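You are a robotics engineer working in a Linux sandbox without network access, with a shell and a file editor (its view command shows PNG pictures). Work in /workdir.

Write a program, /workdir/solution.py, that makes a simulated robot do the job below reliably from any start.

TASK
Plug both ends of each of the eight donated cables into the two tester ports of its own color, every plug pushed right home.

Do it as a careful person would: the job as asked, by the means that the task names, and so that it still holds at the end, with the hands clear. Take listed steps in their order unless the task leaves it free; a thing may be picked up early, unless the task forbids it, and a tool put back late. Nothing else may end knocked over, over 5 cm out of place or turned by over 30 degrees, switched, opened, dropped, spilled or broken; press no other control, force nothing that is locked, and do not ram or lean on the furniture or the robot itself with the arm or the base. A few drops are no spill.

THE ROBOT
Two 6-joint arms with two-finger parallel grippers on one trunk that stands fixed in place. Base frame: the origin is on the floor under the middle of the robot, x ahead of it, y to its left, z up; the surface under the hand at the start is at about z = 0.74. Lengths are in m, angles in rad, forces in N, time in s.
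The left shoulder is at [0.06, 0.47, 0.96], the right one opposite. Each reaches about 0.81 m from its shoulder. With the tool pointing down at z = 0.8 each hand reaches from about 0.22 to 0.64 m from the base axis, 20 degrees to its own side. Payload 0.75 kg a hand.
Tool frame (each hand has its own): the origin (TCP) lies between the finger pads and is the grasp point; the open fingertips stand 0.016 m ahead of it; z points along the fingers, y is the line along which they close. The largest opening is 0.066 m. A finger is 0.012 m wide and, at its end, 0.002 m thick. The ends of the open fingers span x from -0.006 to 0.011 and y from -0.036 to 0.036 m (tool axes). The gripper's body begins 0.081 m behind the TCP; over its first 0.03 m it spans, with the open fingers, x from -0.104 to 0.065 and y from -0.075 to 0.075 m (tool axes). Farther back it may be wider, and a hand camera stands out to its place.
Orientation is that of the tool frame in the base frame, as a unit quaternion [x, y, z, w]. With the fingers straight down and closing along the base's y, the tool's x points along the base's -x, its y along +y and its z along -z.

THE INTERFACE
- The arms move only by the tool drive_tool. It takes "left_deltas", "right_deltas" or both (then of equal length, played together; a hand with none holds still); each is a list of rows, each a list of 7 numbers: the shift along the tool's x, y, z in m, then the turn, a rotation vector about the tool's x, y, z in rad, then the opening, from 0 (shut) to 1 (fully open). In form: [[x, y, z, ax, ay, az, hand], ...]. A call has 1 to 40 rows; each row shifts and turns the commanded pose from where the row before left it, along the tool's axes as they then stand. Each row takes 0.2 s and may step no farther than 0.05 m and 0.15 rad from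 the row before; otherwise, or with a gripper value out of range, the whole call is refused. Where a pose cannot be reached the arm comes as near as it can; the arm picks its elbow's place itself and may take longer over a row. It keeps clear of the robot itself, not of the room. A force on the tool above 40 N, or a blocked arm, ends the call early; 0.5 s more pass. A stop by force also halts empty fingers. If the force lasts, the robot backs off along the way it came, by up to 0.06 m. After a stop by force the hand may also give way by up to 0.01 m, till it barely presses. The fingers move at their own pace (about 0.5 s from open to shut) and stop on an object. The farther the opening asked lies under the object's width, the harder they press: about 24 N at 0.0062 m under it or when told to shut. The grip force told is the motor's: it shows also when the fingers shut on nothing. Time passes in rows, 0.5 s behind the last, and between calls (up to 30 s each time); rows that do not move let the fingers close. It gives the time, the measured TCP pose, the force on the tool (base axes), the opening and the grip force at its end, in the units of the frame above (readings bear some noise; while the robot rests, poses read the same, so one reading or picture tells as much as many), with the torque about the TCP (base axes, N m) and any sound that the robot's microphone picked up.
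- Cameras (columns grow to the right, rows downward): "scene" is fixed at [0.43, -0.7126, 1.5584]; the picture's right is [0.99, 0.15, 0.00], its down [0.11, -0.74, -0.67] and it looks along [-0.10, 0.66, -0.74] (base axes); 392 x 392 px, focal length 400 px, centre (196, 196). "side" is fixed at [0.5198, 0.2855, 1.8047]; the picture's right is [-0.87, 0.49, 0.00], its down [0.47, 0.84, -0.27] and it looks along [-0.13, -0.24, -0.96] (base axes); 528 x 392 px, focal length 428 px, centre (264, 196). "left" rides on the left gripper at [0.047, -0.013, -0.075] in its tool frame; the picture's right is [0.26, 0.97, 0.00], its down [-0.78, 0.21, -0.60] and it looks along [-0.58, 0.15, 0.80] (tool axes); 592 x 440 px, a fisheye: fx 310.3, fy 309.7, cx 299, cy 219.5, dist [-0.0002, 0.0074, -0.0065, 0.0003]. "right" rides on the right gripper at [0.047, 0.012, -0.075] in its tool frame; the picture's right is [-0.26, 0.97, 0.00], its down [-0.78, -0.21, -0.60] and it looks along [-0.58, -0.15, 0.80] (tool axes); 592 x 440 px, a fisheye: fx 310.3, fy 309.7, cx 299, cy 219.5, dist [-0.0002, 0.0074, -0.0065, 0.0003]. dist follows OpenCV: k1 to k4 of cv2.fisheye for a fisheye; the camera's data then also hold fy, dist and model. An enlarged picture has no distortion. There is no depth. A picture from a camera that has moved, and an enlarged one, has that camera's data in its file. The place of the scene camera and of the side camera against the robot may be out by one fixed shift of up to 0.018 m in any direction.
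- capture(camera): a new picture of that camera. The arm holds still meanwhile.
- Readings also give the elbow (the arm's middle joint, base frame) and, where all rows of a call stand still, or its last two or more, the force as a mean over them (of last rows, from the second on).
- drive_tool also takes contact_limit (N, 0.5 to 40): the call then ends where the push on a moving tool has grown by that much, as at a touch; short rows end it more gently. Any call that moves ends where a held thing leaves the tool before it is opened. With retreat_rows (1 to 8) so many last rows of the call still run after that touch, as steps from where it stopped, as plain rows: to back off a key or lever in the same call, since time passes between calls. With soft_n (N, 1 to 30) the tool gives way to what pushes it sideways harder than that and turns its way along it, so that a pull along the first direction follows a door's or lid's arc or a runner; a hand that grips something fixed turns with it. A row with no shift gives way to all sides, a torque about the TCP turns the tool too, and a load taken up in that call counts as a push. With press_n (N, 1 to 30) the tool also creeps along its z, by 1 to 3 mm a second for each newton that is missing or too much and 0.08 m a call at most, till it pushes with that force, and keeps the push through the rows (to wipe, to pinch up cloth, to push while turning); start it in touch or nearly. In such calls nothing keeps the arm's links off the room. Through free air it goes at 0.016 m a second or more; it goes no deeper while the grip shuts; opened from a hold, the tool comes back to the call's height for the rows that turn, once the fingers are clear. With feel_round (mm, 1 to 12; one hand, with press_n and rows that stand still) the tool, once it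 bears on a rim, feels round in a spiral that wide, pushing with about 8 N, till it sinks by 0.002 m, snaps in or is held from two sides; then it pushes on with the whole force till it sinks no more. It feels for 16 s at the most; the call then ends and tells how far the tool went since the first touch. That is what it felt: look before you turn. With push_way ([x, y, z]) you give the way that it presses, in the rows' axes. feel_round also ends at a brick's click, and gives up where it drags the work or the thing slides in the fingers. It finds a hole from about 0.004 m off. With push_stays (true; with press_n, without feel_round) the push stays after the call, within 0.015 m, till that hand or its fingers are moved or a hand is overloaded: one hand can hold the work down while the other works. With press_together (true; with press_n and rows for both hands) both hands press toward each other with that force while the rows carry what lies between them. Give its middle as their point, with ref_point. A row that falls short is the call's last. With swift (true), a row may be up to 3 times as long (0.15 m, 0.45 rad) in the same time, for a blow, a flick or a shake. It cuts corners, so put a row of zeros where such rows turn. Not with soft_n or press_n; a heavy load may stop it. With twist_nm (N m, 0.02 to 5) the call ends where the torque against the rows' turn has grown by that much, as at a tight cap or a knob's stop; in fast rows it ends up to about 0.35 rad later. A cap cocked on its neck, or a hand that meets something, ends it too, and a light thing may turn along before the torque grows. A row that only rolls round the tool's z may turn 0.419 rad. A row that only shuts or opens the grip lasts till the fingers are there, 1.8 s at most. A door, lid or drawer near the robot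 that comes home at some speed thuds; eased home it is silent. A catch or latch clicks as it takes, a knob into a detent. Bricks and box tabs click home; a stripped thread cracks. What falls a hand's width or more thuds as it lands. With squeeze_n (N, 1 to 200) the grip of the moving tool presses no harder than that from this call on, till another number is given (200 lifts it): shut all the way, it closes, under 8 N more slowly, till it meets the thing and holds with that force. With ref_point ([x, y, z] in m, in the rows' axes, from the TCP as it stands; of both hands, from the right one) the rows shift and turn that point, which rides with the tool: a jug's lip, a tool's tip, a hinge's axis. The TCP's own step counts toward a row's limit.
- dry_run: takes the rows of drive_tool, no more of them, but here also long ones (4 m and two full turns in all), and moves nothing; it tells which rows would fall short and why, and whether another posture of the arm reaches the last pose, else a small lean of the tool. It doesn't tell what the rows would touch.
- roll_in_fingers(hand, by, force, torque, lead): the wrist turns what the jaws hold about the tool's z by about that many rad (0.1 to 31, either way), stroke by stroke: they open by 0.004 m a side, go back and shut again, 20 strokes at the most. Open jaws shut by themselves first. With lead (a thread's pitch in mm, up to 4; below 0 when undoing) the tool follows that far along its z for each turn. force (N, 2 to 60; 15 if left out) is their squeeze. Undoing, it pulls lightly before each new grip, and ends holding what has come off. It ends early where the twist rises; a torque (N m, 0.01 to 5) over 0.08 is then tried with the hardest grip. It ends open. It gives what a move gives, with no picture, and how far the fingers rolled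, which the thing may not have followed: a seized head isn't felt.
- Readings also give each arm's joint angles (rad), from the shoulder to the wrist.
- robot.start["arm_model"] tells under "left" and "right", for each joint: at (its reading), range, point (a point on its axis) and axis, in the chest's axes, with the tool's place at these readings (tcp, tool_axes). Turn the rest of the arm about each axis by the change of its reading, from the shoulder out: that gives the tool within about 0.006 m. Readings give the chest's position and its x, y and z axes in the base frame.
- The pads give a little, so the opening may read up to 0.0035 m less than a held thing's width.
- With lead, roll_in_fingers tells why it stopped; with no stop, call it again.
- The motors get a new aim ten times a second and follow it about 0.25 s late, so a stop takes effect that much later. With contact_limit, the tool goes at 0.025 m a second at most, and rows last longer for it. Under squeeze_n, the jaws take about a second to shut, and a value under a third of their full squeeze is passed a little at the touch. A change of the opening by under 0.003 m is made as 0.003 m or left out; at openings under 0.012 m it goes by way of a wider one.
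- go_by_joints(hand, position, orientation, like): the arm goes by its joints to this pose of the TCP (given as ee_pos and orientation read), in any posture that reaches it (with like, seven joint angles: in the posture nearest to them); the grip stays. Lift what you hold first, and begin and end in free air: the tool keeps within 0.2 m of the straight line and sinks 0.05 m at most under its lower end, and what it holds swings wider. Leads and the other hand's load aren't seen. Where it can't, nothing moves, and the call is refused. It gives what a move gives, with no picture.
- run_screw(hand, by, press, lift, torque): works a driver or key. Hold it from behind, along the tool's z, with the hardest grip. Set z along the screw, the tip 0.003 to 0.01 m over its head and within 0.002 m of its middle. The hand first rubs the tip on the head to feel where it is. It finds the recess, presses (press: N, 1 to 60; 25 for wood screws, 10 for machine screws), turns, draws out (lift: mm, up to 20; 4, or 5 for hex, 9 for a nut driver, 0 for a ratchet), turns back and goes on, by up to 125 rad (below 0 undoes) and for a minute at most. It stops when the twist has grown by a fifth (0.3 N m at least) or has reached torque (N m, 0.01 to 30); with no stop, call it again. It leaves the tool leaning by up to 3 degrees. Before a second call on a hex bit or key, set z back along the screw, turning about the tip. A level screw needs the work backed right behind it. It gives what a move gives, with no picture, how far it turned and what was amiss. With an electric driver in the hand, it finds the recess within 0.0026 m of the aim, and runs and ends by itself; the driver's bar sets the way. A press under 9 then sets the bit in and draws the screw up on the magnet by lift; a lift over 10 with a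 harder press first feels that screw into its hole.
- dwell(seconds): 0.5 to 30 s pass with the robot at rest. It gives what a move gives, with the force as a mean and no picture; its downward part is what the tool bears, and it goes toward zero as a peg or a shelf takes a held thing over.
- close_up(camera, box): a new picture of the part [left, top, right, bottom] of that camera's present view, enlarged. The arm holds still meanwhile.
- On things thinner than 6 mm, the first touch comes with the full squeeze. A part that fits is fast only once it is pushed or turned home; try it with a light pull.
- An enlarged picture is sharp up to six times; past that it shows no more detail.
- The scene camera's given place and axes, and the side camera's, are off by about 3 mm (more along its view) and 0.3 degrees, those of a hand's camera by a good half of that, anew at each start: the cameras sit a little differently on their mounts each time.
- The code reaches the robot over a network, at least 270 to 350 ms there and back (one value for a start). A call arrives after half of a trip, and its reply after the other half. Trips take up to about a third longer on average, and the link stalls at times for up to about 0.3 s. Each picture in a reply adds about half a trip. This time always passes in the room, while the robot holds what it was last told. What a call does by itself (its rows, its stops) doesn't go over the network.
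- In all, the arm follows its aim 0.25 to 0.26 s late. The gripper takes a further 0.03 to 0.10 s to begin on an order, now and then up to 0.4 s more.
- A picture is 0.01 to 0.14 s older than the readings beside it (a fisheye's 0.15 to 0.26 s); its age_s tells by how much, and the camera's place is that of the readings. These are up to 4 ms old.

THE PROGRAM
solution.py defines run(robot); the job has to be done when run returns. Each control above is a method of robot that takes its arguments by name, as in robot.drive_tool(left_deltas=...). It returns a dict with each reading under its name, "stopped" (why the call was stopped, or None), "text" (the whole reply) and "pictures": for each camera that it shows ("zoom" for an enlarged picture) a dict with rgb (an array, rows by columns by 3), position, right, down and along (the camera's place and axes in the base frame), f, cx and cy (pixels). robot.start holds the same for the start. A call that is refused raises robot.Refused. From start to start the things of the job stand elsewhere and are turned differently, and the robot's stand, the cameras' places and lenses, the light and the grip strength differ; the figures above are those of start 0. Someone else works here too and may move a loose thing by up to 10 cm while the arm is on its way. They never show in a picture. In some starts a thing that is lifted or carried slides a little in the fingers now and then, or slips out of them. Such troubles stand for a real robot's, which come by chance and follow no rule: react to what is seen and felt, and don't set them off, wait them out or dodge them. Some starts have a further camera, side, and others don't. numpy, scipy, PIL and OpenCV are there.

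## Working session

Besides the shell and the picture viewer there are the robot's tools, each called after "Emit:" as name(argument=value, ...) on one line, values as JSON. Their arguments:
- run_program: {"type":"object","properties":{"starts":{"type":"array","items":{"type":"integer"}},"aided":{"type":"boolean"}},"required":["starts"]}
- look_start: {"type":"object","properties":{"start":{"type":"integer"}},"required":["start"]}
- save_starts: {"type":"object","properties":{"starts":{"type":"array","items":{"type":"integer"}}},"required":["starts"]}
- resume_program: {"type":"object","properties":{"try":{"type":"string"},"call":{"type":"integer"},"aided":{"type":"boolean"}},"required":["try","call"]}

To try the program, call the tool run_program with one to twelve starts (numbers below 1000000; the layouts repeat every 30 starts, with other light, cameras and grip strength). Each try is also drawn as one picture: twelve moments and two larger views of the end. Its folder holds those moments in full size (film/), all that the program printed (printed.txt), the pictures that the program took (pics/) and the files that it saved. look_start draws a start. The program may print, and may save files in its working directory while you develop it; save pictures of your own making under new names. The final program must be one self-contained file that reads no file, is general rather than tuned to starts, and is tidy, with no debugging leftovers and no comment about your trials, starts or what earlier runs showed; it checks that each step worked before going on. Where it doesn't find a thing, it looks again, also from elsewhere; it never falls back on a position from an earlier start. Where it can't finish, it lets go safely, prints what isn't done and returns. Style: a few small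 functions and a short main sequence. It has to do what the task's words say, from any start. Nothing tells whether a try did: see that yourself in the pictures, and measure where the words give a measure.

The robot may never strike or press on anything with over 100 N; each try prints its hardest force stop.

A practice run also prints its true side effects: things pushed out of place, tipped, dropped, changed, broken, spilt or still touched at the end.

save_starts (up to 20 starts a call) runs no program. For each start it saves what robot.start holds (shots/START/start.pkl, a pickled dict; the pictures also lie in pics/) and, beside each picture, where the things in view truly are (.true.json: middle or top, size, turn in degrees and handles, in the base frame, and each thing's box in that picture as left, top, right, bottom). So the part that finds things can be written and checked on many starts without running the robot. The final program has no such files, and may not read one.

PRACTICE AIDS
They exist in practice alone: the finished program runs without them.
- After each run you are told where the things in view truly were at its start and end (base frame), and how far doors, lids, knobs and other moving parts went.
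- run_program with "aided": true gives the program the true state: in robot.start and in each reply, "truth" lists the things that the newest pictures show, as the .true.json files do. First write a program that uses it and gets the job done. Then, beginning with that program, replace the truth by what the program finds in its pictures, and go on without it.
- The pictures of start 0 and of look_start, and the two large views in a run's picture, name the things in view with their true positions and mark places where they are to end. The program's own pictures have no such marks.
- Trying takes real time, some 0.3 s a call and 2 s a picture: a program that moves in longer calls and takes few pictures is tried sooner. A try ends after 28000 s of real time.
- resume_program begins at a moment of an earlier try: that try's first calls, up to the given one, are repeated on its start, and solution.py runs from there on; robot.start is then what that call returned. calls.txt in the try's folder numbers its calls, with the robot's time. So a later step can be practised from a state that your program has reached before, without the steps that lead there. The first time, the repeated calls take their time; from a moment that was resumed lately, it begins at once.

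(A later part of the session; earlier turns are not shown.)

```bash
cd /workdir && ls && wc -l src/*.py && cat tools/go.sh tools/build.sh && cat src/a_base.py src/c_kin.py src/d_hand.py
```

```text
__pycache__
core.py
frozen
pics
runs
shots
solution.py
src
src_v1
src_v2
start0
tools
v
  160 src/a_base.py
  126 src/b_tester.py
   87 src/c_kin.py
  115 src/c_plug.py
   70 src/c_spot.py
  208 src/d_hand.py
  106 src/e_plan.py
  267 src/f_act.py
  297 src/g_job.py
   79 src/y_dev.py
 1515 total
#!/bin/bash
# freeze the present build and point solution.py at it; extra lines from $1
cd /workdir; bash tools/build.sh; python3 -c "import core" || exit 1
n=core_$(date +%d%H%M%S); cp core.py frozen/$n.py
printf "import sys; sys.path[:0]=['/workdir/frozen']\nfrom $n import *\n$1\n" > solution.py; cat solution.py
#!/bin/bash
cd /workdir; cat src/[a-y]_*.py > core.py
"""Plug both ends of eight cables into the tester ports of their own colour.

All work is done in the tester's frame: origin on the table under the middle of the port face,
x into the tester, y to the left, z up. Each hand camera finds its own pose from the printed face,
which corrects the arm's readings.
"""
from collections import Counter, namedtuple
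from itertools import chain

import cv2
import numpy as np
from scipy import ndimage
from scipy.spatial.transform import Rotation

COLOURS = ("red", "blue", "yellow", "green", "orange", "white", "purple", "pink")
HUES = (1, 222, 46, 133, 21, None, 267, 333)
WHITE, PINK, DARK, GREY = 5, 7, 8, 9

TABLE_Z, TABLE_EDGE = 0.74, -0.3
FACE_HALF_LENGTH, FACE_BOTTOM, FACE_TOP = 0.378, 0.0012, 0.1088
PANEL_PITCH, PORT_OFFSET, PORT_Z = 0.09, 0.0225, 0.0515
PANEL_HALF, BEZEL_HALF = (0.0421, 0.01826), (0.0127, 0.0096)


# ---------------------------------------------------------------- geometry

def pose(position=(0, 0, 0), rotation=np.eye(3)):
    out = np.eye(4)
    out[:3, :3], out[:3, 3] = rotation, position
    return out


def turn(axis, angle):
    return Rotation.from_euler(axis, angle).as_matrix()


def twist(six):
    return pose(six[:3], Rotation.from_rotvec(six[3:6]).as_matrix())


def untwist(matrix):
    return np.r_[matrix[:3, 3], Rotation.from_matrix(matrix[:3, :3]).as_rotvec()]


def inverse(matrix):
    return pose(-matrix[:3, 3] @ matrix[:3, :3], matrix[:3, :3].T)


def carry(matrix, points):
    return np.asarray(points) @ matrix[:3, :3].T + matrix[:3, 3]


def unit(vectors):
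    return vectors / np.maximum(np.linalg.norm(vectors, axis=-1, keepdims=True), 1e-12)


def distance(one, other):
    return np.linalg.norm(one[:3, 3] - other[:3, 3])


def panel_y(colour):
    return (3.5 - colour) * PANEL_PITCH


def slopes(function, x):
    at = function(x)
    return at, np.transpose([(function(x + 1e-6 * e) - at) / 1e-6 for e in np.eye(len(x))])


def robust_fit(residuals, prior, scale, x, rounds=5):
    """Gauss-Newton from x with a Cauchy loss and a prior covariance about zero; gives the result and its covariance."""
    stiffness = np.linalg.inv(prior)
    for _ in range(rounds):
        r, jac = slopes(residuals, x)
        weight = 1 / (scale ** 2 + r ** 2)
        normal = jac.T @ (jac * weight[:, None]) + stiffness
        x = x - np.linalg.solve(normal, jac.T @ (weight * r) + stiffness @ x)
    return x, np.linalg.inv(normal)


def spread(*sigmas):
    return np.diag(np.hstack(sigmas) ** 2)


# ---------------------------------------------------------------- pictures

class View:
    """A colour-balanced picture with its lens and its pose."""

    def __init__(self, picture, gains=None):
        axes = np.array([picture["right"], picture["down"], picture["along"]], float).T
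        self.read = pose(picture["position"], Rotation.from_matrix(axes).as_matrix())
        self.pose = self.read
        self.focal = np.array([picture["f"], picture.get("fy", picture["f"])], float)
        self.centre = np.array([picture["cx"], picture["cy"]]) - 0.5
        self.dist = np.array(picture["dist"]) if picture.get("model") == "fisheye" else None
        raw = np.asarray(picture["rgb"], np.float32) / 255
        self.gains = grey_gains(raw) if gains is None else gains
        self.rgb = np.minimum(raw * self.gains, np.float32(self.gains.min()))
        self.size = np.array(raw.shape[1::-1])

    def bend(self, angle):
        return 1 + sum(k * angle ** (2 * i + 2) for i, k in enumerate(self.dist))

    def project(self, points, at=None):
        at = self.pose if at is None else at
        d = (np.asarray(points) - at[:3, 3]) @ at[:3, :3]
        if self.dist is None:
            return d[..., :2] / np.maximum(d[..., 2:], 1e-4) * self.focal + self.centre
        radius = np.maximum(np.hypot(d[..., 0], d[..., 1]), 1e-9)
        angle = np.minimum(np.arctan2(radius, d[..., 2]), 1.5)
        return d[..., :2] * (angle * self.bend(angle) / radius)[..., None] * self.focal + self.centre

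    def hit(self, pixels, height):
        """Where the rays through these pixels meet the level plane at this height."""
        flat = (np.asarray(pixels, float) - self.centre) / self.focal
        if self.dist is not None:
            radius = np.maximum(np.linalg.norm(flat, axis=-1, keepdims=True), 1e-9)
            flat = flat * np.tan(radius / self.bend(radius)) / radius
        rays = np.concatenate([flat, np.ones_like(flat[..., :1])], -1) @ self.pose[:3, :3].T
        return self.pose[:3, 3] + rays * (height - self.pose[2, 3]) / rays[..., 2:]

    def inside(self, pixels, margin=2):
        return np.all((pixels >= margin) & (pixels <= self.size - 1 - margin), axis=-1)

    def sample(self, pixels, image=None, how=cv2.INTER_LINEAR):
        pixels = np.asarray(pixels, np.float32)
        return cv2.remap(self.rgb if image is None else image, pixels[..., 0], pixels[..., 1], how)


def grey_gains(rgb):
    top, low = rgb.max(2), rgb.min(2)
    grey = rgb[(low > 0.7 * top) & (top > 0.3) & (top < 0.93)]
    if len(grey) < 500:
        return np.ones(3, np.float32)
    tint = np.median(grey / grey.mean(1, keepdims=True), axis=0)
    return (1 / tint).astype(np.float32)


def classify(rgb):
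    """Gives each pixel a cable colour, DARK or GREY. White is left to the caller: it depends on the surroundings."""
    hue, saturation, value = np.moveaxis(cv2.cvtColor(np.ascontiguousarray(rgb), cv2.COLOR_RGB2HSV), -1, 0)
    labels = np.where(value < 0.3, DARK, GREY).astype(np.uint8)
    vivid = saturation * value > 0.09
    for colour, (below, above, least) in {0: (12, 9, 0.45), 1: (20, 17, 0.35), 2: (11, 18, 0.42), 3: (25, 22, 0.3),
                                          4: (10, 12, 0.52), 6: (20, 22, 0.3), 7: (25, 14, 0.17)}.items():
        off = (hue - HUES[colour] + 180) % 360 - 180
        labels[vivid & (off > -below) & (off < above) & (saturation > least)] = colour
    return labels


def find_steps(signal, width):
    """Strength and sub-sample place of each falling step along the rows of signal."""
    kernel = np.r_[np.ones(width), 0, -np.ones(width)] / width
    drop = ndimage.correlate1d(signal, kernel, axis=1, mode="nearest")
    before, after = np.roll(drop, 1, 1), np.roll(drop, -1, 1)
    peak = (drop >= before) & (drop > after)
    peak[:, :width + 1] = peak[:, -width - 1:] = False
    shift = 0.5 * (before - after) / np.minimum(before + after - 2 * drop, -1e-6)
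    return np.where(peak, drop, 0), np.arange(signal.shape[1]) + np.clip(shift, -0.5, 0.5)


# ---------------------------------------------------------------- kinematics

class Chain:
    """The six moving joints of an arm, in the base frame."""

    def __init__(self, start, side):
        model = start["arm_model"][side]
        self.used = [i for i, axis in enumerate(model["axis"]) if np.any(axis)]
        chest = pose(start["chest position"], np.array(start["chest axes"]).T)
        self.home, self.limits = np.array(model["at"])[self.used], np.array(model["range"])[self.used]
        self.axes = unit(np.array(model["axis"])[self.used] @ chest[:3, :3].T)
        self.points = carry(chest, np.array(model["point"])[self.used])
        self.tool = chest @ pose(model["tcp"], Rotation.from_matrix(np.array(model["tool_axes"]).T).as_matrix())

    def forward(self, angles):
        """The tool's pose and its Jacobian (shift, then turn, in base axes)."""
        moved, axes, points = np.eye(4), [], []
        turns = Rotation.from_rotvec(self.axes * (angles - self.home)[:, None]).as_matrix()
        for axis, point, rotation in zip(self.axes, self.points, turns):
            axes.append(moved[:3, :3] @ axis)
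            points.append(carry(moved, point))
            moved = moved @ pose(point - rotation @ point, rotation)
        tool = moved @ self.tool
        return tool, np.vstack([np.cross(axes, tool[:3, 3] - points).T, np.transpose(axes)])

    def solve(self, target, angles):
        """Joint angles near the given ones for a tool pose, and how far they miss it."""
        for _ in range(25):
            tool, jac = self.forward(angles)
            error = np.r_[target[:3, 3] - tool[:3, 3], Rotation.from_matrix(target[:3, :3] @ tool[:3, :3].T).as_rotvec()]
            miss = np.linalg.norm(error * (1, 1, 1, 0.2, 0.2, 0.2))
            if miss < 2e-6:
                break
            step = np.linalg.solve(jac.T @ jac + 1e-5 * np.eye(6), jac.T @ error)
            angles = np.clip(angles + step * min(1, 0.4 / max(abs(step).max(), 1e-9)), *self.limits.T)
        return angles, miss


class Calibration:
    """Learns, from every picture of the tester, how an arm's readings are off.

    The errors are the base's place in the tester's frame, an offset of each joint and the camera's seat.
    """

    def __init__(self, chain, view):
        self.chain, self.base = chain, view.pose @ inverse(view.read)
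        self.errors = np.zeros(18)
        self.doubt = spread([0.04] * 3, [0.1] * 3, [0.015, 0.015, 0.015, 0.06, 0.04, 0.04], [0.0017] * 3, [0.003] * 3)

    def origin(self):
        return self.base @ twist(self.errors[:6])

    def tool(self, angles, errors=None):
        """Where the tool truly stands, in the tester's frame, at these joint readings."""
        errors = self.errors if errors is None else errors
        return self.base @ twist(errors[:6]) @ self.chain.forward(angles + errors[6:12])[0]

    def angles(self, tool, near):
        """The joint readings that put the tool there, and how far they miss it."""
        angles, miss = self.chain.solve(inverse(self.origin()) @ tool, near + self.errors[6:12])
        return angles - self.errors[6:12], miss

    def camera(self, view, angles, errors=None):
        errors = self.errors if errors is None else errors
        return self.tool(angles, errors) @ twist(errors[12:]) @ inverse(self.chain.forward(angles)[0]) @ view.read

    def learn(self, view, angles):
        """Sets the view's pose, from the tester's face if it shows; tells whether it did."""
        self.doubt[6:12, 6:12] += spread([0.0002] * 6)
        view.pose = expected = self.camera(view, angles)
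        _, jac = slopes(lambda x: untwist(inverse(expected) @ self.camera(view, angles, x)), self.errors)
        prior = jac @ self.doubt @ jac.T + spread([0.0004] * 3, [0.0015] * 3)
        for search in (np.trace(prior[:3, :3]) > 0.003 ** 2, True):
            view.pose = expected
            if search:
                snap_face(view, 50)
            step, doubt, agree = track_face(view, expected, prior, (10, 6, 4, 3, 2, 2) if search else (5, 3, 2))
            self.last = (agree, step, step @ np.linalg.solve(prior, step))
            if agree >= 25 and step @ np.linalg.solve(prior, step) < 60:
                gain = self.doubt @ jac.T @ np.linalg.inv(prior)
                self.errors = self.errors + gain @ step
                self.doubt = self.doubt - gain @ (prior - doubt) @ gain.T
                return True
        view.pose = expected
        return False


# ---------------------------------------------------------------- the arms

FULL_OPENING, TRAVEL_Z = 0.066, 0.1
FINGERS_DOWN = np.diag([-1.0, 1.0, -1.0])
FORWARD, UP = np.array([1.0, 0, 0]), np.array([0, 0, 1.0])
READY = np.array([0.3, 0.2, 1.4, 0, 1.2, 0.3])
STIFFNESS = np.array([80, 230, 220, 60, 60, 20.0])
FRICTION = np.array([0.005, 0.013, 0.009, 0.004, 0.004, 0.004])
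SAG = np.array([0, -0.006, 0, 0, 0, 0])
RUN_UP = np.array([0.016, 0.044, 0.028, 0.016, 0.016, 0.016])
PAD = np.array([0.003, 0, 0.0135])
FINGER_TIPS = np.array([(x, y, 0.0175) for x in (0.001, 0.008) for y in (-0.012, 0.012)])
HAND_POINTS = np.array([(x, y, -0.081) for x in np.linspace(-0.104, 0.065, 18) for y in (-0.075, 0, 0.075)]
                       + [(0.001 - 0.027 * t, y * (0.016 + 0.019 * t), 0.0175 - 0.072 * t)
                          for t in np.linspace(0.15, 1, 9) for y in (-1, 1)])
GUARD_POINTS = np.array([(0.068 * t * k, y * (0.047 + 0.033 * min(1, 1.3 * t)) * (1 - 0.75 * k * t), 0.015 - 0.096 * t - back)
                         for t in np.linspace(0, 1, 7) for y in (-1, 1) for k in (0, 1) for back in (0, 0.02)]
                        + [(0.04, 0, -0.14)])
STAND_FRONT, STAND_TOP = 0.181, 0.843


class Setback(Exception):
    """A step didn't work out; the hand lets go and the job goes on from a fresh look."""


class Mirage(Setback):
    """What was taken for a plug from afar isn't there."""


def tool_pose(position, yaw=0.0, tilt=0.0):
    """The fingers point down, leaning forward by tilt, with the camera behind them."""
    return pose(position, turn("z", yaw) @ turn("y", -tilt) @ FINGERS_DOWN)


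def shifted(where, shift):
    return pose(shift) @ where


def at_height(where, height):
    return shifted(where, UP * (height - where[2, 3]))


def is_clear(tool):
    """Whether the hand keeps off the tester and the table."""
    x, y, z = carry(tool, HAND_POINTS).T
    return z.min() > 0.004 and not np.any((x > -0.003) & (z < FACE_TOP + 0.003) & (abs(y) < FACE_HALF_LENGTH + 0.01))


def is_off_stand(read):
    """Whether the robot lets the hand come to this pose (base frame), so near to its own stand."""
    x, _, z = carry(read, GUARD_POINTS).T
    return not np.any((x < STAND_FRONT) & (z < STAND_TOP))


def is_upright(angles):
    """Whether the wrist is bent its usual way."""
    return angles[4] > 0.18 and abs(angles[3]) < (1.1 if angles[2] > 2.2 else 1.7)


class Hand:
    """One arm, its camera and the plug that it holds.

    Poses are in the tester's frame, but for read and aim, which are the robot's own, and held, which is in the tool's.
    """

    def __init__(self, robot, side):
        self.robot, self.side, self.chain = robot, side, Chain(robot.start, side)
        self.sign = 1 if side == "left" else -1
        self.snapped = self.parked = False
        self.plug = self.held = None
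        self.bias = 0.0003
        self.take(robot.start)
        self.aim, self.opening = self.read, FULL_OPENING
        self.view, self.seen_from = View(robot.start["pictures"][side]), self.angles
        locate_tester(self.view)
        self.calibration = Calibration(self.chain, self.view)
        self.calibration.learn(self.view, self.angles)

    def take(self, reply):
        self.reply = reply
        self.read = pose(reply[self.side + "_ee_pos"], Rotation.from_quat(reply[self.side + "_orientation"]).as_matrix())
        self.angles = self.chain.solve(self.read, np.array(reply[self.side + "_joint angles"])[self.chain.used])[0]
        self.width, self.wrench = reply[self.side + "_width"], np.r_[reply[self.side + "_force"], reply[self.side + "_torque"]]
        self.snapped |= any(line.startswith("heard") and "snap" in line for line in reply["text"].splitlines())

    @property
    def pose(self):
        return self.calibration.tool(self.angles)

    def angles_for(self, target, near=None):
        return self.calibration.angles(target, self.angles if near is None else near)[0]

    def effort(self, tool):
        """How hard a pose is to work in: chiefly the joints' friction as a force at the tool."""
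        if not is_clear(tool):
            return np.inf
        angles, miss = self.calibration.angles(tool, READY)
        read, jac = self.chain.forward(angles)
        if miss > 1e-4 or not is_upright(angles) or not is_off_stand(read) or angles[2] > 2.8 or abs(angles[5]) > 2.9:
            return np.inf
        levers = np.linalg.norm(np.linalg.pinv(jac)[:, :3], axis=1)
        return levers @ (STIFFNESS * FRICTION) + 30 * max(0, 0.45 - angles[4])

    def drive(self, steps, **options):
        """Gives the reason if the move was stopped."""
        self.parked = False
        for first in range(0, len(steps), 40):
            rows = [[float(v) for v in (*step, self.opening / FULL_OPENING)] for step in steps[first:first + 40]]
            self.take(self.robot.drive_tool(**{self.side + "_deltas": rows}, **options))
            for row in rows:
                self.aim = self.aim @ twist(row)
            if self.reply["stopped"]:
                self.aim = self.read
                break
        return self.reply["stopped"]

    def command(self, *postures, stride=0.025, rest=1, **options):
        """Sends the tool along straight lines through the poses of these joint angles."""
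        now, steps = self.aim, []
        for angles in postures:
            target = self.chain.forward(angles)[0]
            shift, spin = target[:3, 3] - now[:3, 3], untwist(inverse(now) @ target)[3:]
            count = int(max(np.linalg.norm(shift) / stride, np.linalg.norm(spin) / 0.1)) + 1
            for i in range(count):
                axes = now[:3, :3] @ Rotation.from_rotvec(spin * i / count).as_matrix()
                steps.append(np.r_[shift @ axes, spin] / count)
            now = target
        return self.drive(steps + [np.zeros(6)] * rest, **options)

    def follow(self, *postures, **options):
        if self.command(*postures, **options):
            raise Setback(self.reply["stopped"])

    def move(self, *targets, **options):
        """Goes through these poses to within some millimetres, leading each joint by its usual friction."""
        last, postures = self.angles, []
        for target in targets:
            angles = self.angles_for(target, last)
            postures.append(angles + SAG + FRICTION * np.clip((angles - last) / 0.004, -1, 1))
            last = angles
        self.follow(*postures, **options)
        if self.misses(targets[-1]) > 0.008:  #DEV
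            print("   missed by %.0f" % (1000 * self.misses(targets[-1])), LOG["calls"])  #DEV
        if self.misses(targets[-1]) > 0.025:
            raise Setback("the arm fell short")

    def bring(self, *places, stride=0.015):
        """Takes the held plug through these poses."""
        self.move(*(place @ inverse(self.held) for place in places), stride=stride)

    def straighten(self, target):
        """Goes to target by the joints, into the usual posture."""
        angles = self.angles_for(target, READY)
        tool, like = self.chain.forward(angles)[0], np.zeros(7)
        like[self.chain.used] = angles
        self.take(self.robot.go_by_joints(hand=self.side, position=tool[:3, 3].tolist(), like=like.tolist(),
                                          orientation=Rotation.from_matrix(tool[:3, :3]).as_quat().tolist()))
        self.aim = tool
        self.travel(target)

    def travel(self, target):
        """Goes to target over everything that lies or hangs in front of the tester.

        What it misses by in free air shows how the robot's commanded pose has drifted from aim.
        """
        self.move(*(at_height(end, TRAVEL_Z) for end in (self.pose, target) if end[2, 3] < TRAVEL_Z - 0.02), target)
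        drift = self.angles - self.angles_for(target)
        self.aim = self.chain.forward(self.chain.solve(self.aim, self.angles)[0] + 0.4 * drift)[0]

    def misses(self, target):
        return np.linalg.norm(untwist(inverse(target) @ self.pose) * (1, 1, 1, 0.04, 0.04, 0.04))

    def arrive(self, target, way, tolerance, tries=4):
        """Comes to target along way, again and again, till the joints' friction is made up for.

        Gives the joint lead that does so.
        """
        goal = self.angles_for(target)
        signs = np.sign(self.angles_for(shifted(target, 0.003 * way), goal) - goal)
        lead, run_up = SAG + FRICTION * signs, RUN_UP * signs
        for _ in range(tries):
            self.follow(goal + lead - run_up, goal + lead, stride=0.01, soft_n=30)
            lead = lead + goal - self.angles
            if self.misses(target) < tolerance:
                break
        return lead

    def grip(self, opening):
        self.opening = opening
        self.drive([np.zeros(6)] * 3)

    def look(self):
        self.view, self.seen_from = View(self.robot.capture(camera=self.side)["pictures"][self.side]), self.angles
        self.calibration.learn(self.view, self.angles)
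        return self.view

    def look_at(self, point, half):
        """An enlarged picture of what lies within half (m) of the point."""
        view = self.view
        camera = self.pose @ inverse(self.calibration.tool(self.seen_from)) @ view.pose
        size = min(half * view.focal[0] / np.linalg.norm(point - camera[:3, 3]), 200)
        centre = np.clip(view.project(point, camera), size, view.size - size)
        box = [int(v) for v in np.r_[centre - size, centre + size]]
        zoom = View(self.robot.close_up(camera=self.side, box=box)["pictures"]["zoom"], view.gains)
        zoom.pose = self.calibration.camera(zoom, self.angles)
        return zoom
```

```bash
cd /workdir && cat src/e_plan.py src/f_act.py
```

```text
# ---------------------------------------------------------------- planning

Plug = namedtuple("Plug", "colour kind where")
Port = namedtuple("Port", "colour side")
TILTS = np.radians(np.arange(10, 46, 5))
ALL_TILTS = np.radians([-30, -20, -10, 0, 7, 15, 22, 30, 40])
ON_BODY, ON_SLEEVE = -0.002, -HALF_BODY - 0.007
LANE_HALF, LOOP_X, BACK_X = 0.05, -0.19, -0.215


def ports_of(colour):
    return [Port(colour, 1), Port(colour, -1)]


def port_pose(port):
    return pose([0, panel_y(port.colour) + port.side * PORT_OFFSET, PORT_Z])


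def port_kind(port):
    return PORT_KINDS[port.colour][port.side < 0]


def seated(port, depth=None, roll=0.0, yaw=0.0, droop=0.0):
    """The pose of a port's plug with its tip this deep in; right home if no depth is given."""
    tip = port_kind(port).tip
    return (port_pose(port) @ twist([0, 0, 0, 0, -droop, yaw])
            @ pose([(tip if depth is None else depth) - tip - HALF_BODY, 0, 0], turn("x", roll)))


def tip_of(where, port):
    """Where the tip of a plug is, from the mouth of its port."""
    return carry(inverse(port_pose(port)) @ where, [HALF_BODY + port_kind(port).tip, 0, 0])


def heading(where):
    return np.arctan2(where[1, 0], where[0, 0])


def top_up(where, kind):
    """The pose, rolled about the plug's axis so that its z leaves the side that is most nearly on top."""
    roll = np.arctan2(where[2, 1], where[2, 2])
    return where @ pose(rotation=turn("x", -roll if kind.round else -np.pi / 2 * round(roll / (np.pi / 2))))


def hold(tilt, along=ON_BODY):
    """The tool's pose in the frame of a plug that lies between the pads."""
    return tool_pose([along, 0, 0], 0, tilt) @ pose(-PAD)


def grip_pose(where, tilt, along=ON_BODY):
    tool = where @ hold(tilt, along)
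    return shifted(tool, where[:3, 2] / where[2, 2] * max(0, 0.0015 - carry(tool, FINGER_TIPS)[:, 2].min()))


def in_lane(points, colour):
    """Whether a plug there would lie under this colour's cable once that is plugged in."""
    return (abs(points[..., 1] - panel_y(colour)) < LANE_HALF) & (points[..., 0] > LOOP_X)


def port_efforts(hand, port, holding=hold):
    """For each tilt of the fingers, the least effort of pushing the plug in and the roll that gives it."""
    rolls = np.radians([0, -12, 12, -24, 24] if port_kind(port).round or holding is not hold else [0])
    return [min((hand.effort(seated(port, None, roll) @ holding(tilt)) + 6 * abs(roll) + 3 * abs(tilt - 0.4), roll)
                for roll in rolls) for tilt in TILTS]


def plan_insertion(hand, where, efforts):
    """The effort, tilt and roll with which this hand best takes a plug and pushes it in."""
    return min((max(effort, 0.75 * hand.effort(grip_pose(where, tilt))) + 0.2 * effort, tilt, roll)
               if effort < np.inf else (np.inf, tilt, roll) for tilt, (effort, roll) in zip(TILTS, efforts))


def skewed(where, skew):
    """The pose, turned by skew toward the straight ahead."""
    return pose(where[:3, 3], turn("z", -np.sign(heading(where)) * skew) @ where[:3, :3])


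def plan_handling(hand, where, place=None, along=ON_BODY):
    """The effort, tilt and skew with which this hand best takes a plug and lays it down at place.

    Fingers that stand askew turn the plug as they shut.
    """
    laying = [0 if place is None else hand.effort(grip_pose(place, tilt, along)) for tilt in ALL_TILTS]
    return min((max(hand.effort(grip_pose(skewed(where, skew), tilt, along)), 1.5 * other - 15)
                + 3 * abs(tilt - 0.2) + 40 * skew, tilt, skew)
               for skew in (0, 0.4, 0.8) for tilt, other in zip(ALL_TILTS, laying))


def half_width(kind, along):
    return 0.0045 if along < -HALF_BODY else kind.width / 2


def finger_gaps(table, plug, along):
    """How much of the table is free on the left and on the right of a plug, where the fingers come down."""
    gaps = np.arange(0.0015, 0.0121, 0.0005)
    x, y = np.meshgrid(along + np.linspace(-0.007, 0.006, 14), half_width(plug.kind, along) + gaps)
    taken = [table.read(table.things, carry(plug.where, np.dstack([x, side * y, 0 * x]))).mean(1) > 0.2 for side in (1, -1)]
    return np.array([gaps[np.argmax(np.r_[row[:-1], True])] for row in taken])


def plan_grip(table, plug):
    """The place along a plug where the fingers have the most room; on its sleeve only if its body is hemmed in."""
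    costs = {ON_BODY: 0, -0.005: 0.4, 0.001: 0.4, -0.008: 1, ON_SLEEVE: 7}
    return min(costs, key=lambda along: costs[along] + np.sum((500 * np.maximum(0.0085 - finger_gaps(table, plug, along), 0)) ** 2))


# ---------------------------------------------------------------- seeing a plug closely

RESTING = [0.005, 0.005, 1e-4, 1e-4, 1e-4, 0.15]
LOOSE = [0.005, 0.005, 0.003, 0.3, 0.15, 0.15]
JUST_TAKEN = [0.001, 0.001, 0.0004, 0.003, 0.01, 0.003]
FIRM = [0.0005, 0.0003, 0.0005, 0.003, 0.1, 0.003]
SLID = [0.003, 0.001, 0.0015, 0.003, 0.1, 0.003]
LEVEL_IN_PORT = [0.004, 0.0004, 0.0004, 0.001, 0.005, 0.05]
ASKEW_IN_PORT = [0.004, 0.0004, 0.0004, 0.03, 0.1, 0.1]
FINE = (0.003, 0.0015, 0.001)


def best(fits):
    return max(fits, key=lambda fit: fit[1])


def identify(zoom, plug):
    """The kind and pose of a plug that fit the picture best, and how well; lying flat is preferred."""
    fits = []
    for kind in dict.fromkeys(PORT_KINDS[plug.colour]):
        trials = [(0, RESTING, 0.06)] + [(roll, LOOSE, 0) for roll in ((0,) if kind.round else (0, -0.7, 0.7, 1.57))]
        for roll, slack, bonus in trials:
            height = max(abs(np.sin(roll)) * kind.width, np.cos(roll) * kind.height) / 2
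            start = pose([*plug.where[:2, 3], height], turn("z", heading(plug.where)) @ turn("x", roll))
            where, share = fit_plug([zoom], plug.colour, kind, start, slack, (0.005, *FINE))
            fits.append((Plug(plug.colour, kind, where), share + bonus))
    print("  fits", np.round([f[1] for f in fits], 2))  #DEV
    return best(fits)


def points_backward(zoom, plug):
    """Whether the cable shows at the end that was taken for the tip."""
    axis = np.outer([1, -1], np.linspace(0.022, 0.027, 8))[..., None] * FORWARD
    front, rear = colour_signal(zoom.sample(zoom.project(carry(plug.where, axis))), plug.colour).mean(1)
    return front > 1.2 * max(rear, 0.04)


def inspect(hand, plug):
    """Looks at a plug from just above it; gives it as it truly lies and what else lies around it."""
    hovers = [(shifted(tool_pose(plug.where[:3, 3], heading(plug.where) * share, tilt) @ pose([0, 0, -0.08]),
                       UP * 0.08 * (1 - np.cos(tilt))), 10 * (1 - share) + 8 * abs(tilt - 0.25))
              for share in (1, 0.5, 0) for tilt in ALL_TILTS]
    hover, ease = best((hover, -hand.effort(hover) - cost) for hover, cost in hovers)
    if ease == -np.inf:
        raise Setback("the plug is out of reach")
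    hand.opening = 0.05
    hand.travel(hover)
    table = TableMap(hand.look())
    near = [where for _, where in spot_plugs(table, plug.colour) if distance(where, plug.where) < 0.02]
    zoom = hand.look_at(plug.where[:3, 3], 0.036)
    seen, share = identify(zoom, plug)
    if share < 0.8 and near:
        seen, share = best([(seen, share), identify(zoom, plug._replace(where=near[0]))])
    if points_backward(zoom, seen):
        seen, share = identify(zoom, seen._replace(where=seen.where @ pose(rotation=turn("z", np.pi))))
    print("  inspect", seen.kind.name, fmt(seen.where), "share %.2f" % share)  #DEV
    draw(seen.kind, seen.where)  #DEV
    if share < 0.45:
        raise Mirage(plug)
    for part in (body_points(seen.kind), SLEEVE):
        table.erase(hand.view, carry(seen.where, part))
    return seen._replace(where=top_up(seen.where, seen.kind)), table


def measure(hand, slack):
    """Finds where the held plug sits between the fingers now; it may have slid or swung there."""
    expected = hand.pose @ hand.held
    zoom = hand.look_at(expected[:3, 3], 0.03)

    def fit(start, slack):
        return fit_plug([zoom], hand.plug.colour, hand.plug.kind, start, slack, FINE, "ends")

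    where, share = fit(expected, slack)
    if share < 0.25 or distance(where, expected) > 0.002:
        where, share = best([(where, share + 0.02)] + [fit(expected @ twist([x, 0, 0, 0, pitch, 0]), SLID)
                                                       for x in (0, -0.004, 0.004, -0.008, 0.008) for pitch in (0, -0.25, 0.25)])
    draw(hand.plug.kind, expected, where)  #DEV
    print("  measure", fmt(inverse(expected) @ where), "share %.2f" % share)  #DEV
    if share < 0.19:
        raise Setback("the plug doesn't show in the fingers")
    hand.held = inverse(hand.pose) @ where


def fit_in_port(views, port, slack, droops=(0,)):
    """The pose of the plug that sticks in a port, and the share of its outline that shows it."""
    kind = port_kind(port)
    return best(fit_plug(views, port.colour, kind, seated(port, depth, 0, yaw, droop), slack, FINE, "rear", HALF_BODY + kind.tip - depth)
                for depth in np.arange(kind.tip, -0.004, -0.003) for yaw in (0, -0.12, 0.12, -0.25, 0.25) for droop in droops)


def view_panel(hand, colour):
    hand.opening = FULL_OPENING
    hand.travel(min((tool_pose([-0.1, panel_y(colour), 0.14], 0, tilt) for tilt in TILTS[1:]), key=lambda tool: hand.effort(tool) // 35))
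    hand.look()
    return hand.look_at(np.array([-0.02, panel_y(colour), PORT_Z]), 0.05)


# ---------------------------------------------------------------- moving a plug

LIFT, PAD_GIVE = 0.018, 0.0011


def pick(hand, plug, table, tilt, skew, along):
    """Brings the open fingers down on either side of a plug, clear of its neighbours, and shuts them."""
    left, right = np.clip((finger_gaps(table, plug, along) - 0.0025) / 2, 0.0015, 0.0045)
    where = skewed(plug.where, skew)
    tool = grip_pose(where @ pose([0, (left - right) / 2, 0]), tilt, along)
    hand.opening = 2 * half_width(plug.kind, along) / np.cos(skew) + 0.012 * np.tan(skew) + left + right
    hand.move(shifted(tool @ pose([0, 0, -0.028]), 0.03 * UP), tool @ pose([0, 0, -0.028]))
    lead = hand.arrive(tool @ pose([0, 0, -0.019]), tool[:3, 2], 0.0008, 3)
    hand.command(hand.angles_for(tool) + lead, stride=0.005, soft_n=30, contact_limit=15)
    print("  at grip", fmt(inverse(tool) @ hand.pose), hand.reply["stopped"])  #DEV
    if hand.misses(tool) > 0.007:
        raise Setback("the fingers met something")
    hand.grip(0.0)
    print("  width %.1f of %.1f" % (1000 * hand.width, 1000 * plug.kind.width), "along", 1000 * along, "gaps", 1000 * finger_gaps(table, plug, along))  #DEV
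    if hand.width < 0.002:
        raise Setback("the fingers missed the plug")
    held = inverse(hand.pose) @ where
    hand.plug = plug
    hand.held = pose(held[:3, 3] * (1, 0, 1), FINGERS_DOWN @ turn("y", -np.arctan2(-held[2, 0], -held[0, 0])))


def route(hand, goal, shut_lanes):
    """Poses that take the held plug low over the table to goal, passing plugged cables at their far end."""
    start = hand.pose @ hand.held
    height = max(start[2, 3] + 0.008, goal[2, 3])
    line = np.linspace(start[:3, 3], goal[:3, 3], 30)
    if not any(in_lane(line, colour).any() for colour in shut_lanes):
        return [at_height(start, height), goal]
    x = min(start[0, 3], LOOP_X + 0.02)
    height = max(height, 0.045 if x > LOOP_X - 0.01 else 0)
    return [at_height(start, height), pose([x, start[1, 3], height], start[:3, :3]), pose([x, goal[1, 3], height], goal[:3, :3]), goal]


def let_go(hand):
    hand.plug = None
    hand.grip(min(max(hand.width + 0.009, 0.018), FULL_OPENING))
    back = hand.pose @ pose([0, 0, -0.02])
    hand.move(back, at_height(back, max(TRAVEL_Z, back[2, 3] + 0.02)))


def lay(hand, place, shut_lanes):
    """Sets the held plug down; a flat one that was taken standing on its edge is tipped over."""
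    kind = hand.plug.kind
    if not kind.round and abs(hand.width + PAD_GIVE - kind.height) < 0.0006:
        place = min((shifted(place, 0.01 * UP) @ pose(rotation=turn("x", roll)) for roll in (0.85, -0.85, 0)),
                    key=lambda place: hand.effort(place @ inverse(hand.held)) // 80)
    lowest = carry(place @ inverse(hand.held), FINGER_TIPS)[:, 2].min()
    hand.bring(*route(hand, shifted(place, UP * LIFT), shut_lanes), shifted(place, UP * max(0.0005, 0.002 - lowest)))
    let_go(hand)


# ---------------------------------------------------------------- plugging in

STEP, MOST_FORCE, ENTERED = 0.002, 28, 0.003
AIMS = np.array([(0, 0, 0), (0, 0.0006, -0.0008), (0, -0.0006, 0.0008), (0, 0.0006, 0.0008), (0, -0.0006, -0.0008)])
WIGGLES = np.array([(0, 3, 0), (0, -3, 0), (0, 4.5, 0), (0, -4.5, 0), (0, 0, 5), (0, 0, -5), (0, 3, 0), (0, -3, 0)])


def tip_offset(hand, port):
    return tip_of(hand.pose @ hand.held, port)


def axis_of(hand, port, roll, aside):
    """The tool's pose as a function of the held plug's depth in the port."""
    return lambda depth: shifted(seated(port, depth, roll), aside) @ inverse(hand.held)


def approach(hand, port, roll, aside):
    """Lines the tip up just before the mouth; gives the joint lead that keeps it moving straight."""
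    axis = axis_of(hand, port, roll, aside)
    hand.move(axis(-0.02))
    hand.look()
    for _ in range(3):
        lead = hand.arrive(axis(-0.008), FORWARD, 0.0005, 2)
        for depth in (-0.005, -0.003, -0.0015):
            goal = hand.angles_for(axis(depth))
            hand.follow(goal + lead, stride=0.003, soft_n=30)
            lead = lead + 0.5 * (goal - hand.angles)
        print("   near", np.round(1000 * (tip_offset(hand, port) - aside), 1))  #DEV
        if np.linalg.norm((tip_offset(hand, port) - aside)[1:]) < 0.0007:
            break
    return lead


def push(hand, port, roll, aside, lead, first_force=8, overshoot=0.002):
    """Pushes straight in, by short steps and with growing force, till the plug snaps home, sticks or slips.

    A tip that sticks at the mouth is wiggled.
    """
    axis, force, trim, wiggles = axis_of(hand, port, roll, aside), 0.0, np.zeros(6), 0
    offset, sideways = tip_offset(hand, port) - aside, np.zeros(3)
    trace = ""  #DEV
    for _ in range(50):
        depth, here = offset[0], hand.angles_for(axis(offset[0]))
        trim = 0.8 * trim + 0.3 * (here - hand.angles)
        load = hand.read[:3, :3] @ hand.pose[:3, :3].T @ (force * FORWARD + sideways)
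        strain = load @ hand.chain.forward(here)[1][:3] / STIFFNESS
        if hand.command(hand.angles_for(axis(depth + STEP)) + lead + trim + strain, stride=0.003, soft_n=30):
            return
        offset = tip_offset(hand, port) - aside
        trace += " %.1f,%.1f,%.1f@%d/%d%s" % (*(1000 * tip_offset(hand, port)), force, np.linalg.norm(hand.wrench[:3]), "w" * bool(sideways.any()))  #DEV
        limit = min(first_force + 6000 * max(offset[0] - 0.0015, 0), MOST_FORCE) if offset[0] > -0.0015 else 4
        stuck = force >= limit and offset[0] - depth < 0.0004
        if (hand.snapped or offset[0] > port_kind(port).tip + overshoot or abs(offset[1:]).max() > 0.004
                or np.linalg.norm(hand.wrench[:3]) > 37 or (stuck and (abs(offset[0]) > ENTERED or wiggles == len(WIGGLES)))):
            break
        sideways, wiggles = (WIGGLES[wiggles], wiggles + 1) if stuck else (np.zeros(3), wiggles)
        force = np.clip(force + 1500 * (0.0015 - offset[0] + depth), 0, limit) * (force > 0 or offset[0] > -0.001 or offset[0] - depth < 0.0002)
    print("  push" + trace, "SNAP" if hand.snapped else "no")  #DEV
    here = hand.angles_for(axis(offset[0]))
    hand.command(here + lead - FRICTION * np.sign(hand.angles_for(axis(offset[0] + STEP)) - here) + trim, stride=0.003, soft_n=30)


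def insert(hand, port, roll, shut_lanes):
    """Brings the held plug to its port, pushes it in as far as it goes and lets go."""
    if abs(hand.width + PAD_GIVE - hand.plug.kind.width) > 0.0008:
        raise Setback("the fingers don't hold the plug by its sides")
    measure(hand, JUST_TAKEN)
    low = at_height(seated(port, -0.025 if hand.held[2, 0] < 0.5 else -0.045), 0.021)
    hand.bring(*route(hand, low, shut_lanes))
    for aim in AIMS:
        hand.look()
        measure(hand, FIRM)
        if hand.effort(seated(port, None, roll) @ inverse(hand.held)) > 60:
            raise Setback("the plug has swung in the fingers")
        hand.snapped, aside = False, aim + (0, hand.bias, 0)
        push(hand, port, roll, aside, approach(hand, port, roll, aside))
        if hand.snapped:
            hand.bias += 0.35 * (np.clip(tip_offset(hand, port)[1], -0.001, 0.0013) - hand.bias)
        if hand.snapped or tip_offset(hand, port)[0] > ENTERED:
            return let_go(hand)
        hand.bring(seated(port, -0.015, roll), low, stride=0.006)
    raise Setback("the plug won't go in")


def hold_sleeve(tilt):
    return hold(tilt, ON_SLEEVE) @ pose([0.002, 0, 0.006])


def press_home(hand, port, zoom):
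    """Straightens a plug that is part of the way in and pushes it from behind its shoulder, where the fingers can't slip."""
    (effort, roll), tilt = min(zip(port_efforts(hand, port, hold_sleeve), TILTS))
    if effort == np.inf:
        raise Setback("the port is out of reach")
    where = fit_in_port([zoom], port, LEVEL_IN_PORT)[0]
    hand.opening = 0.05
    hand.travel(at_height(seated(port, tip_of(where, port)[0] - 0.03, roll) @ hold_sleeve(tilt), TRAVEL_Z))
    hand.look()
    where, share = fit_in_port([zoom, hand.look_at(where[:3, 3], 0.035)], port, ASKEW_IN_PORT, (0, 0.15))
    draw(port_kind(port), where)  #DEV
    print("  askew", fmt(inverse(seated(port)) @ where), np.round(1000 * tip_of(where, port), 1), "share %.2f" % share)  #DEV
    straight = seated(port, tip_of(where, port)[0], roll)
    tool = shifted(straight, carry(where, ON_SLEEVE * FORWARD) - carry(straight, ON_SLEEVE * FORWARD)) @ hold_sleeve(tilt)
    hand.opening, behind = 0.024, shifted(tool, -0.008 * FORWARD)
    hand.move(at_height(behind, TRAVEL_Z), behind)
    lead = hand.arrive(tool, FORWARD, 0.0008, 3)
    hand.grip(0.0)
    print("  press width %.1f" % (1000 * hand.width), "tilt %d" % np.degrees(tilt), fmt(inverse(tool) @ hand.pose))  #DEV
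    hand.held, hand.snapped = inverse(hold_sleeve(tilt)), False
    if 0.002 < hand.width < 0.0095:
        hand.follow(hand.angles_for(straight @ hold_sleeve(tilt)) + lead, stride=0.003, soft_n=30)
        push(hand, port, roll, np.array([0, hand.bias, 0]), lead, MOST_FORCE, 0.01)
    let_go(hand)
```

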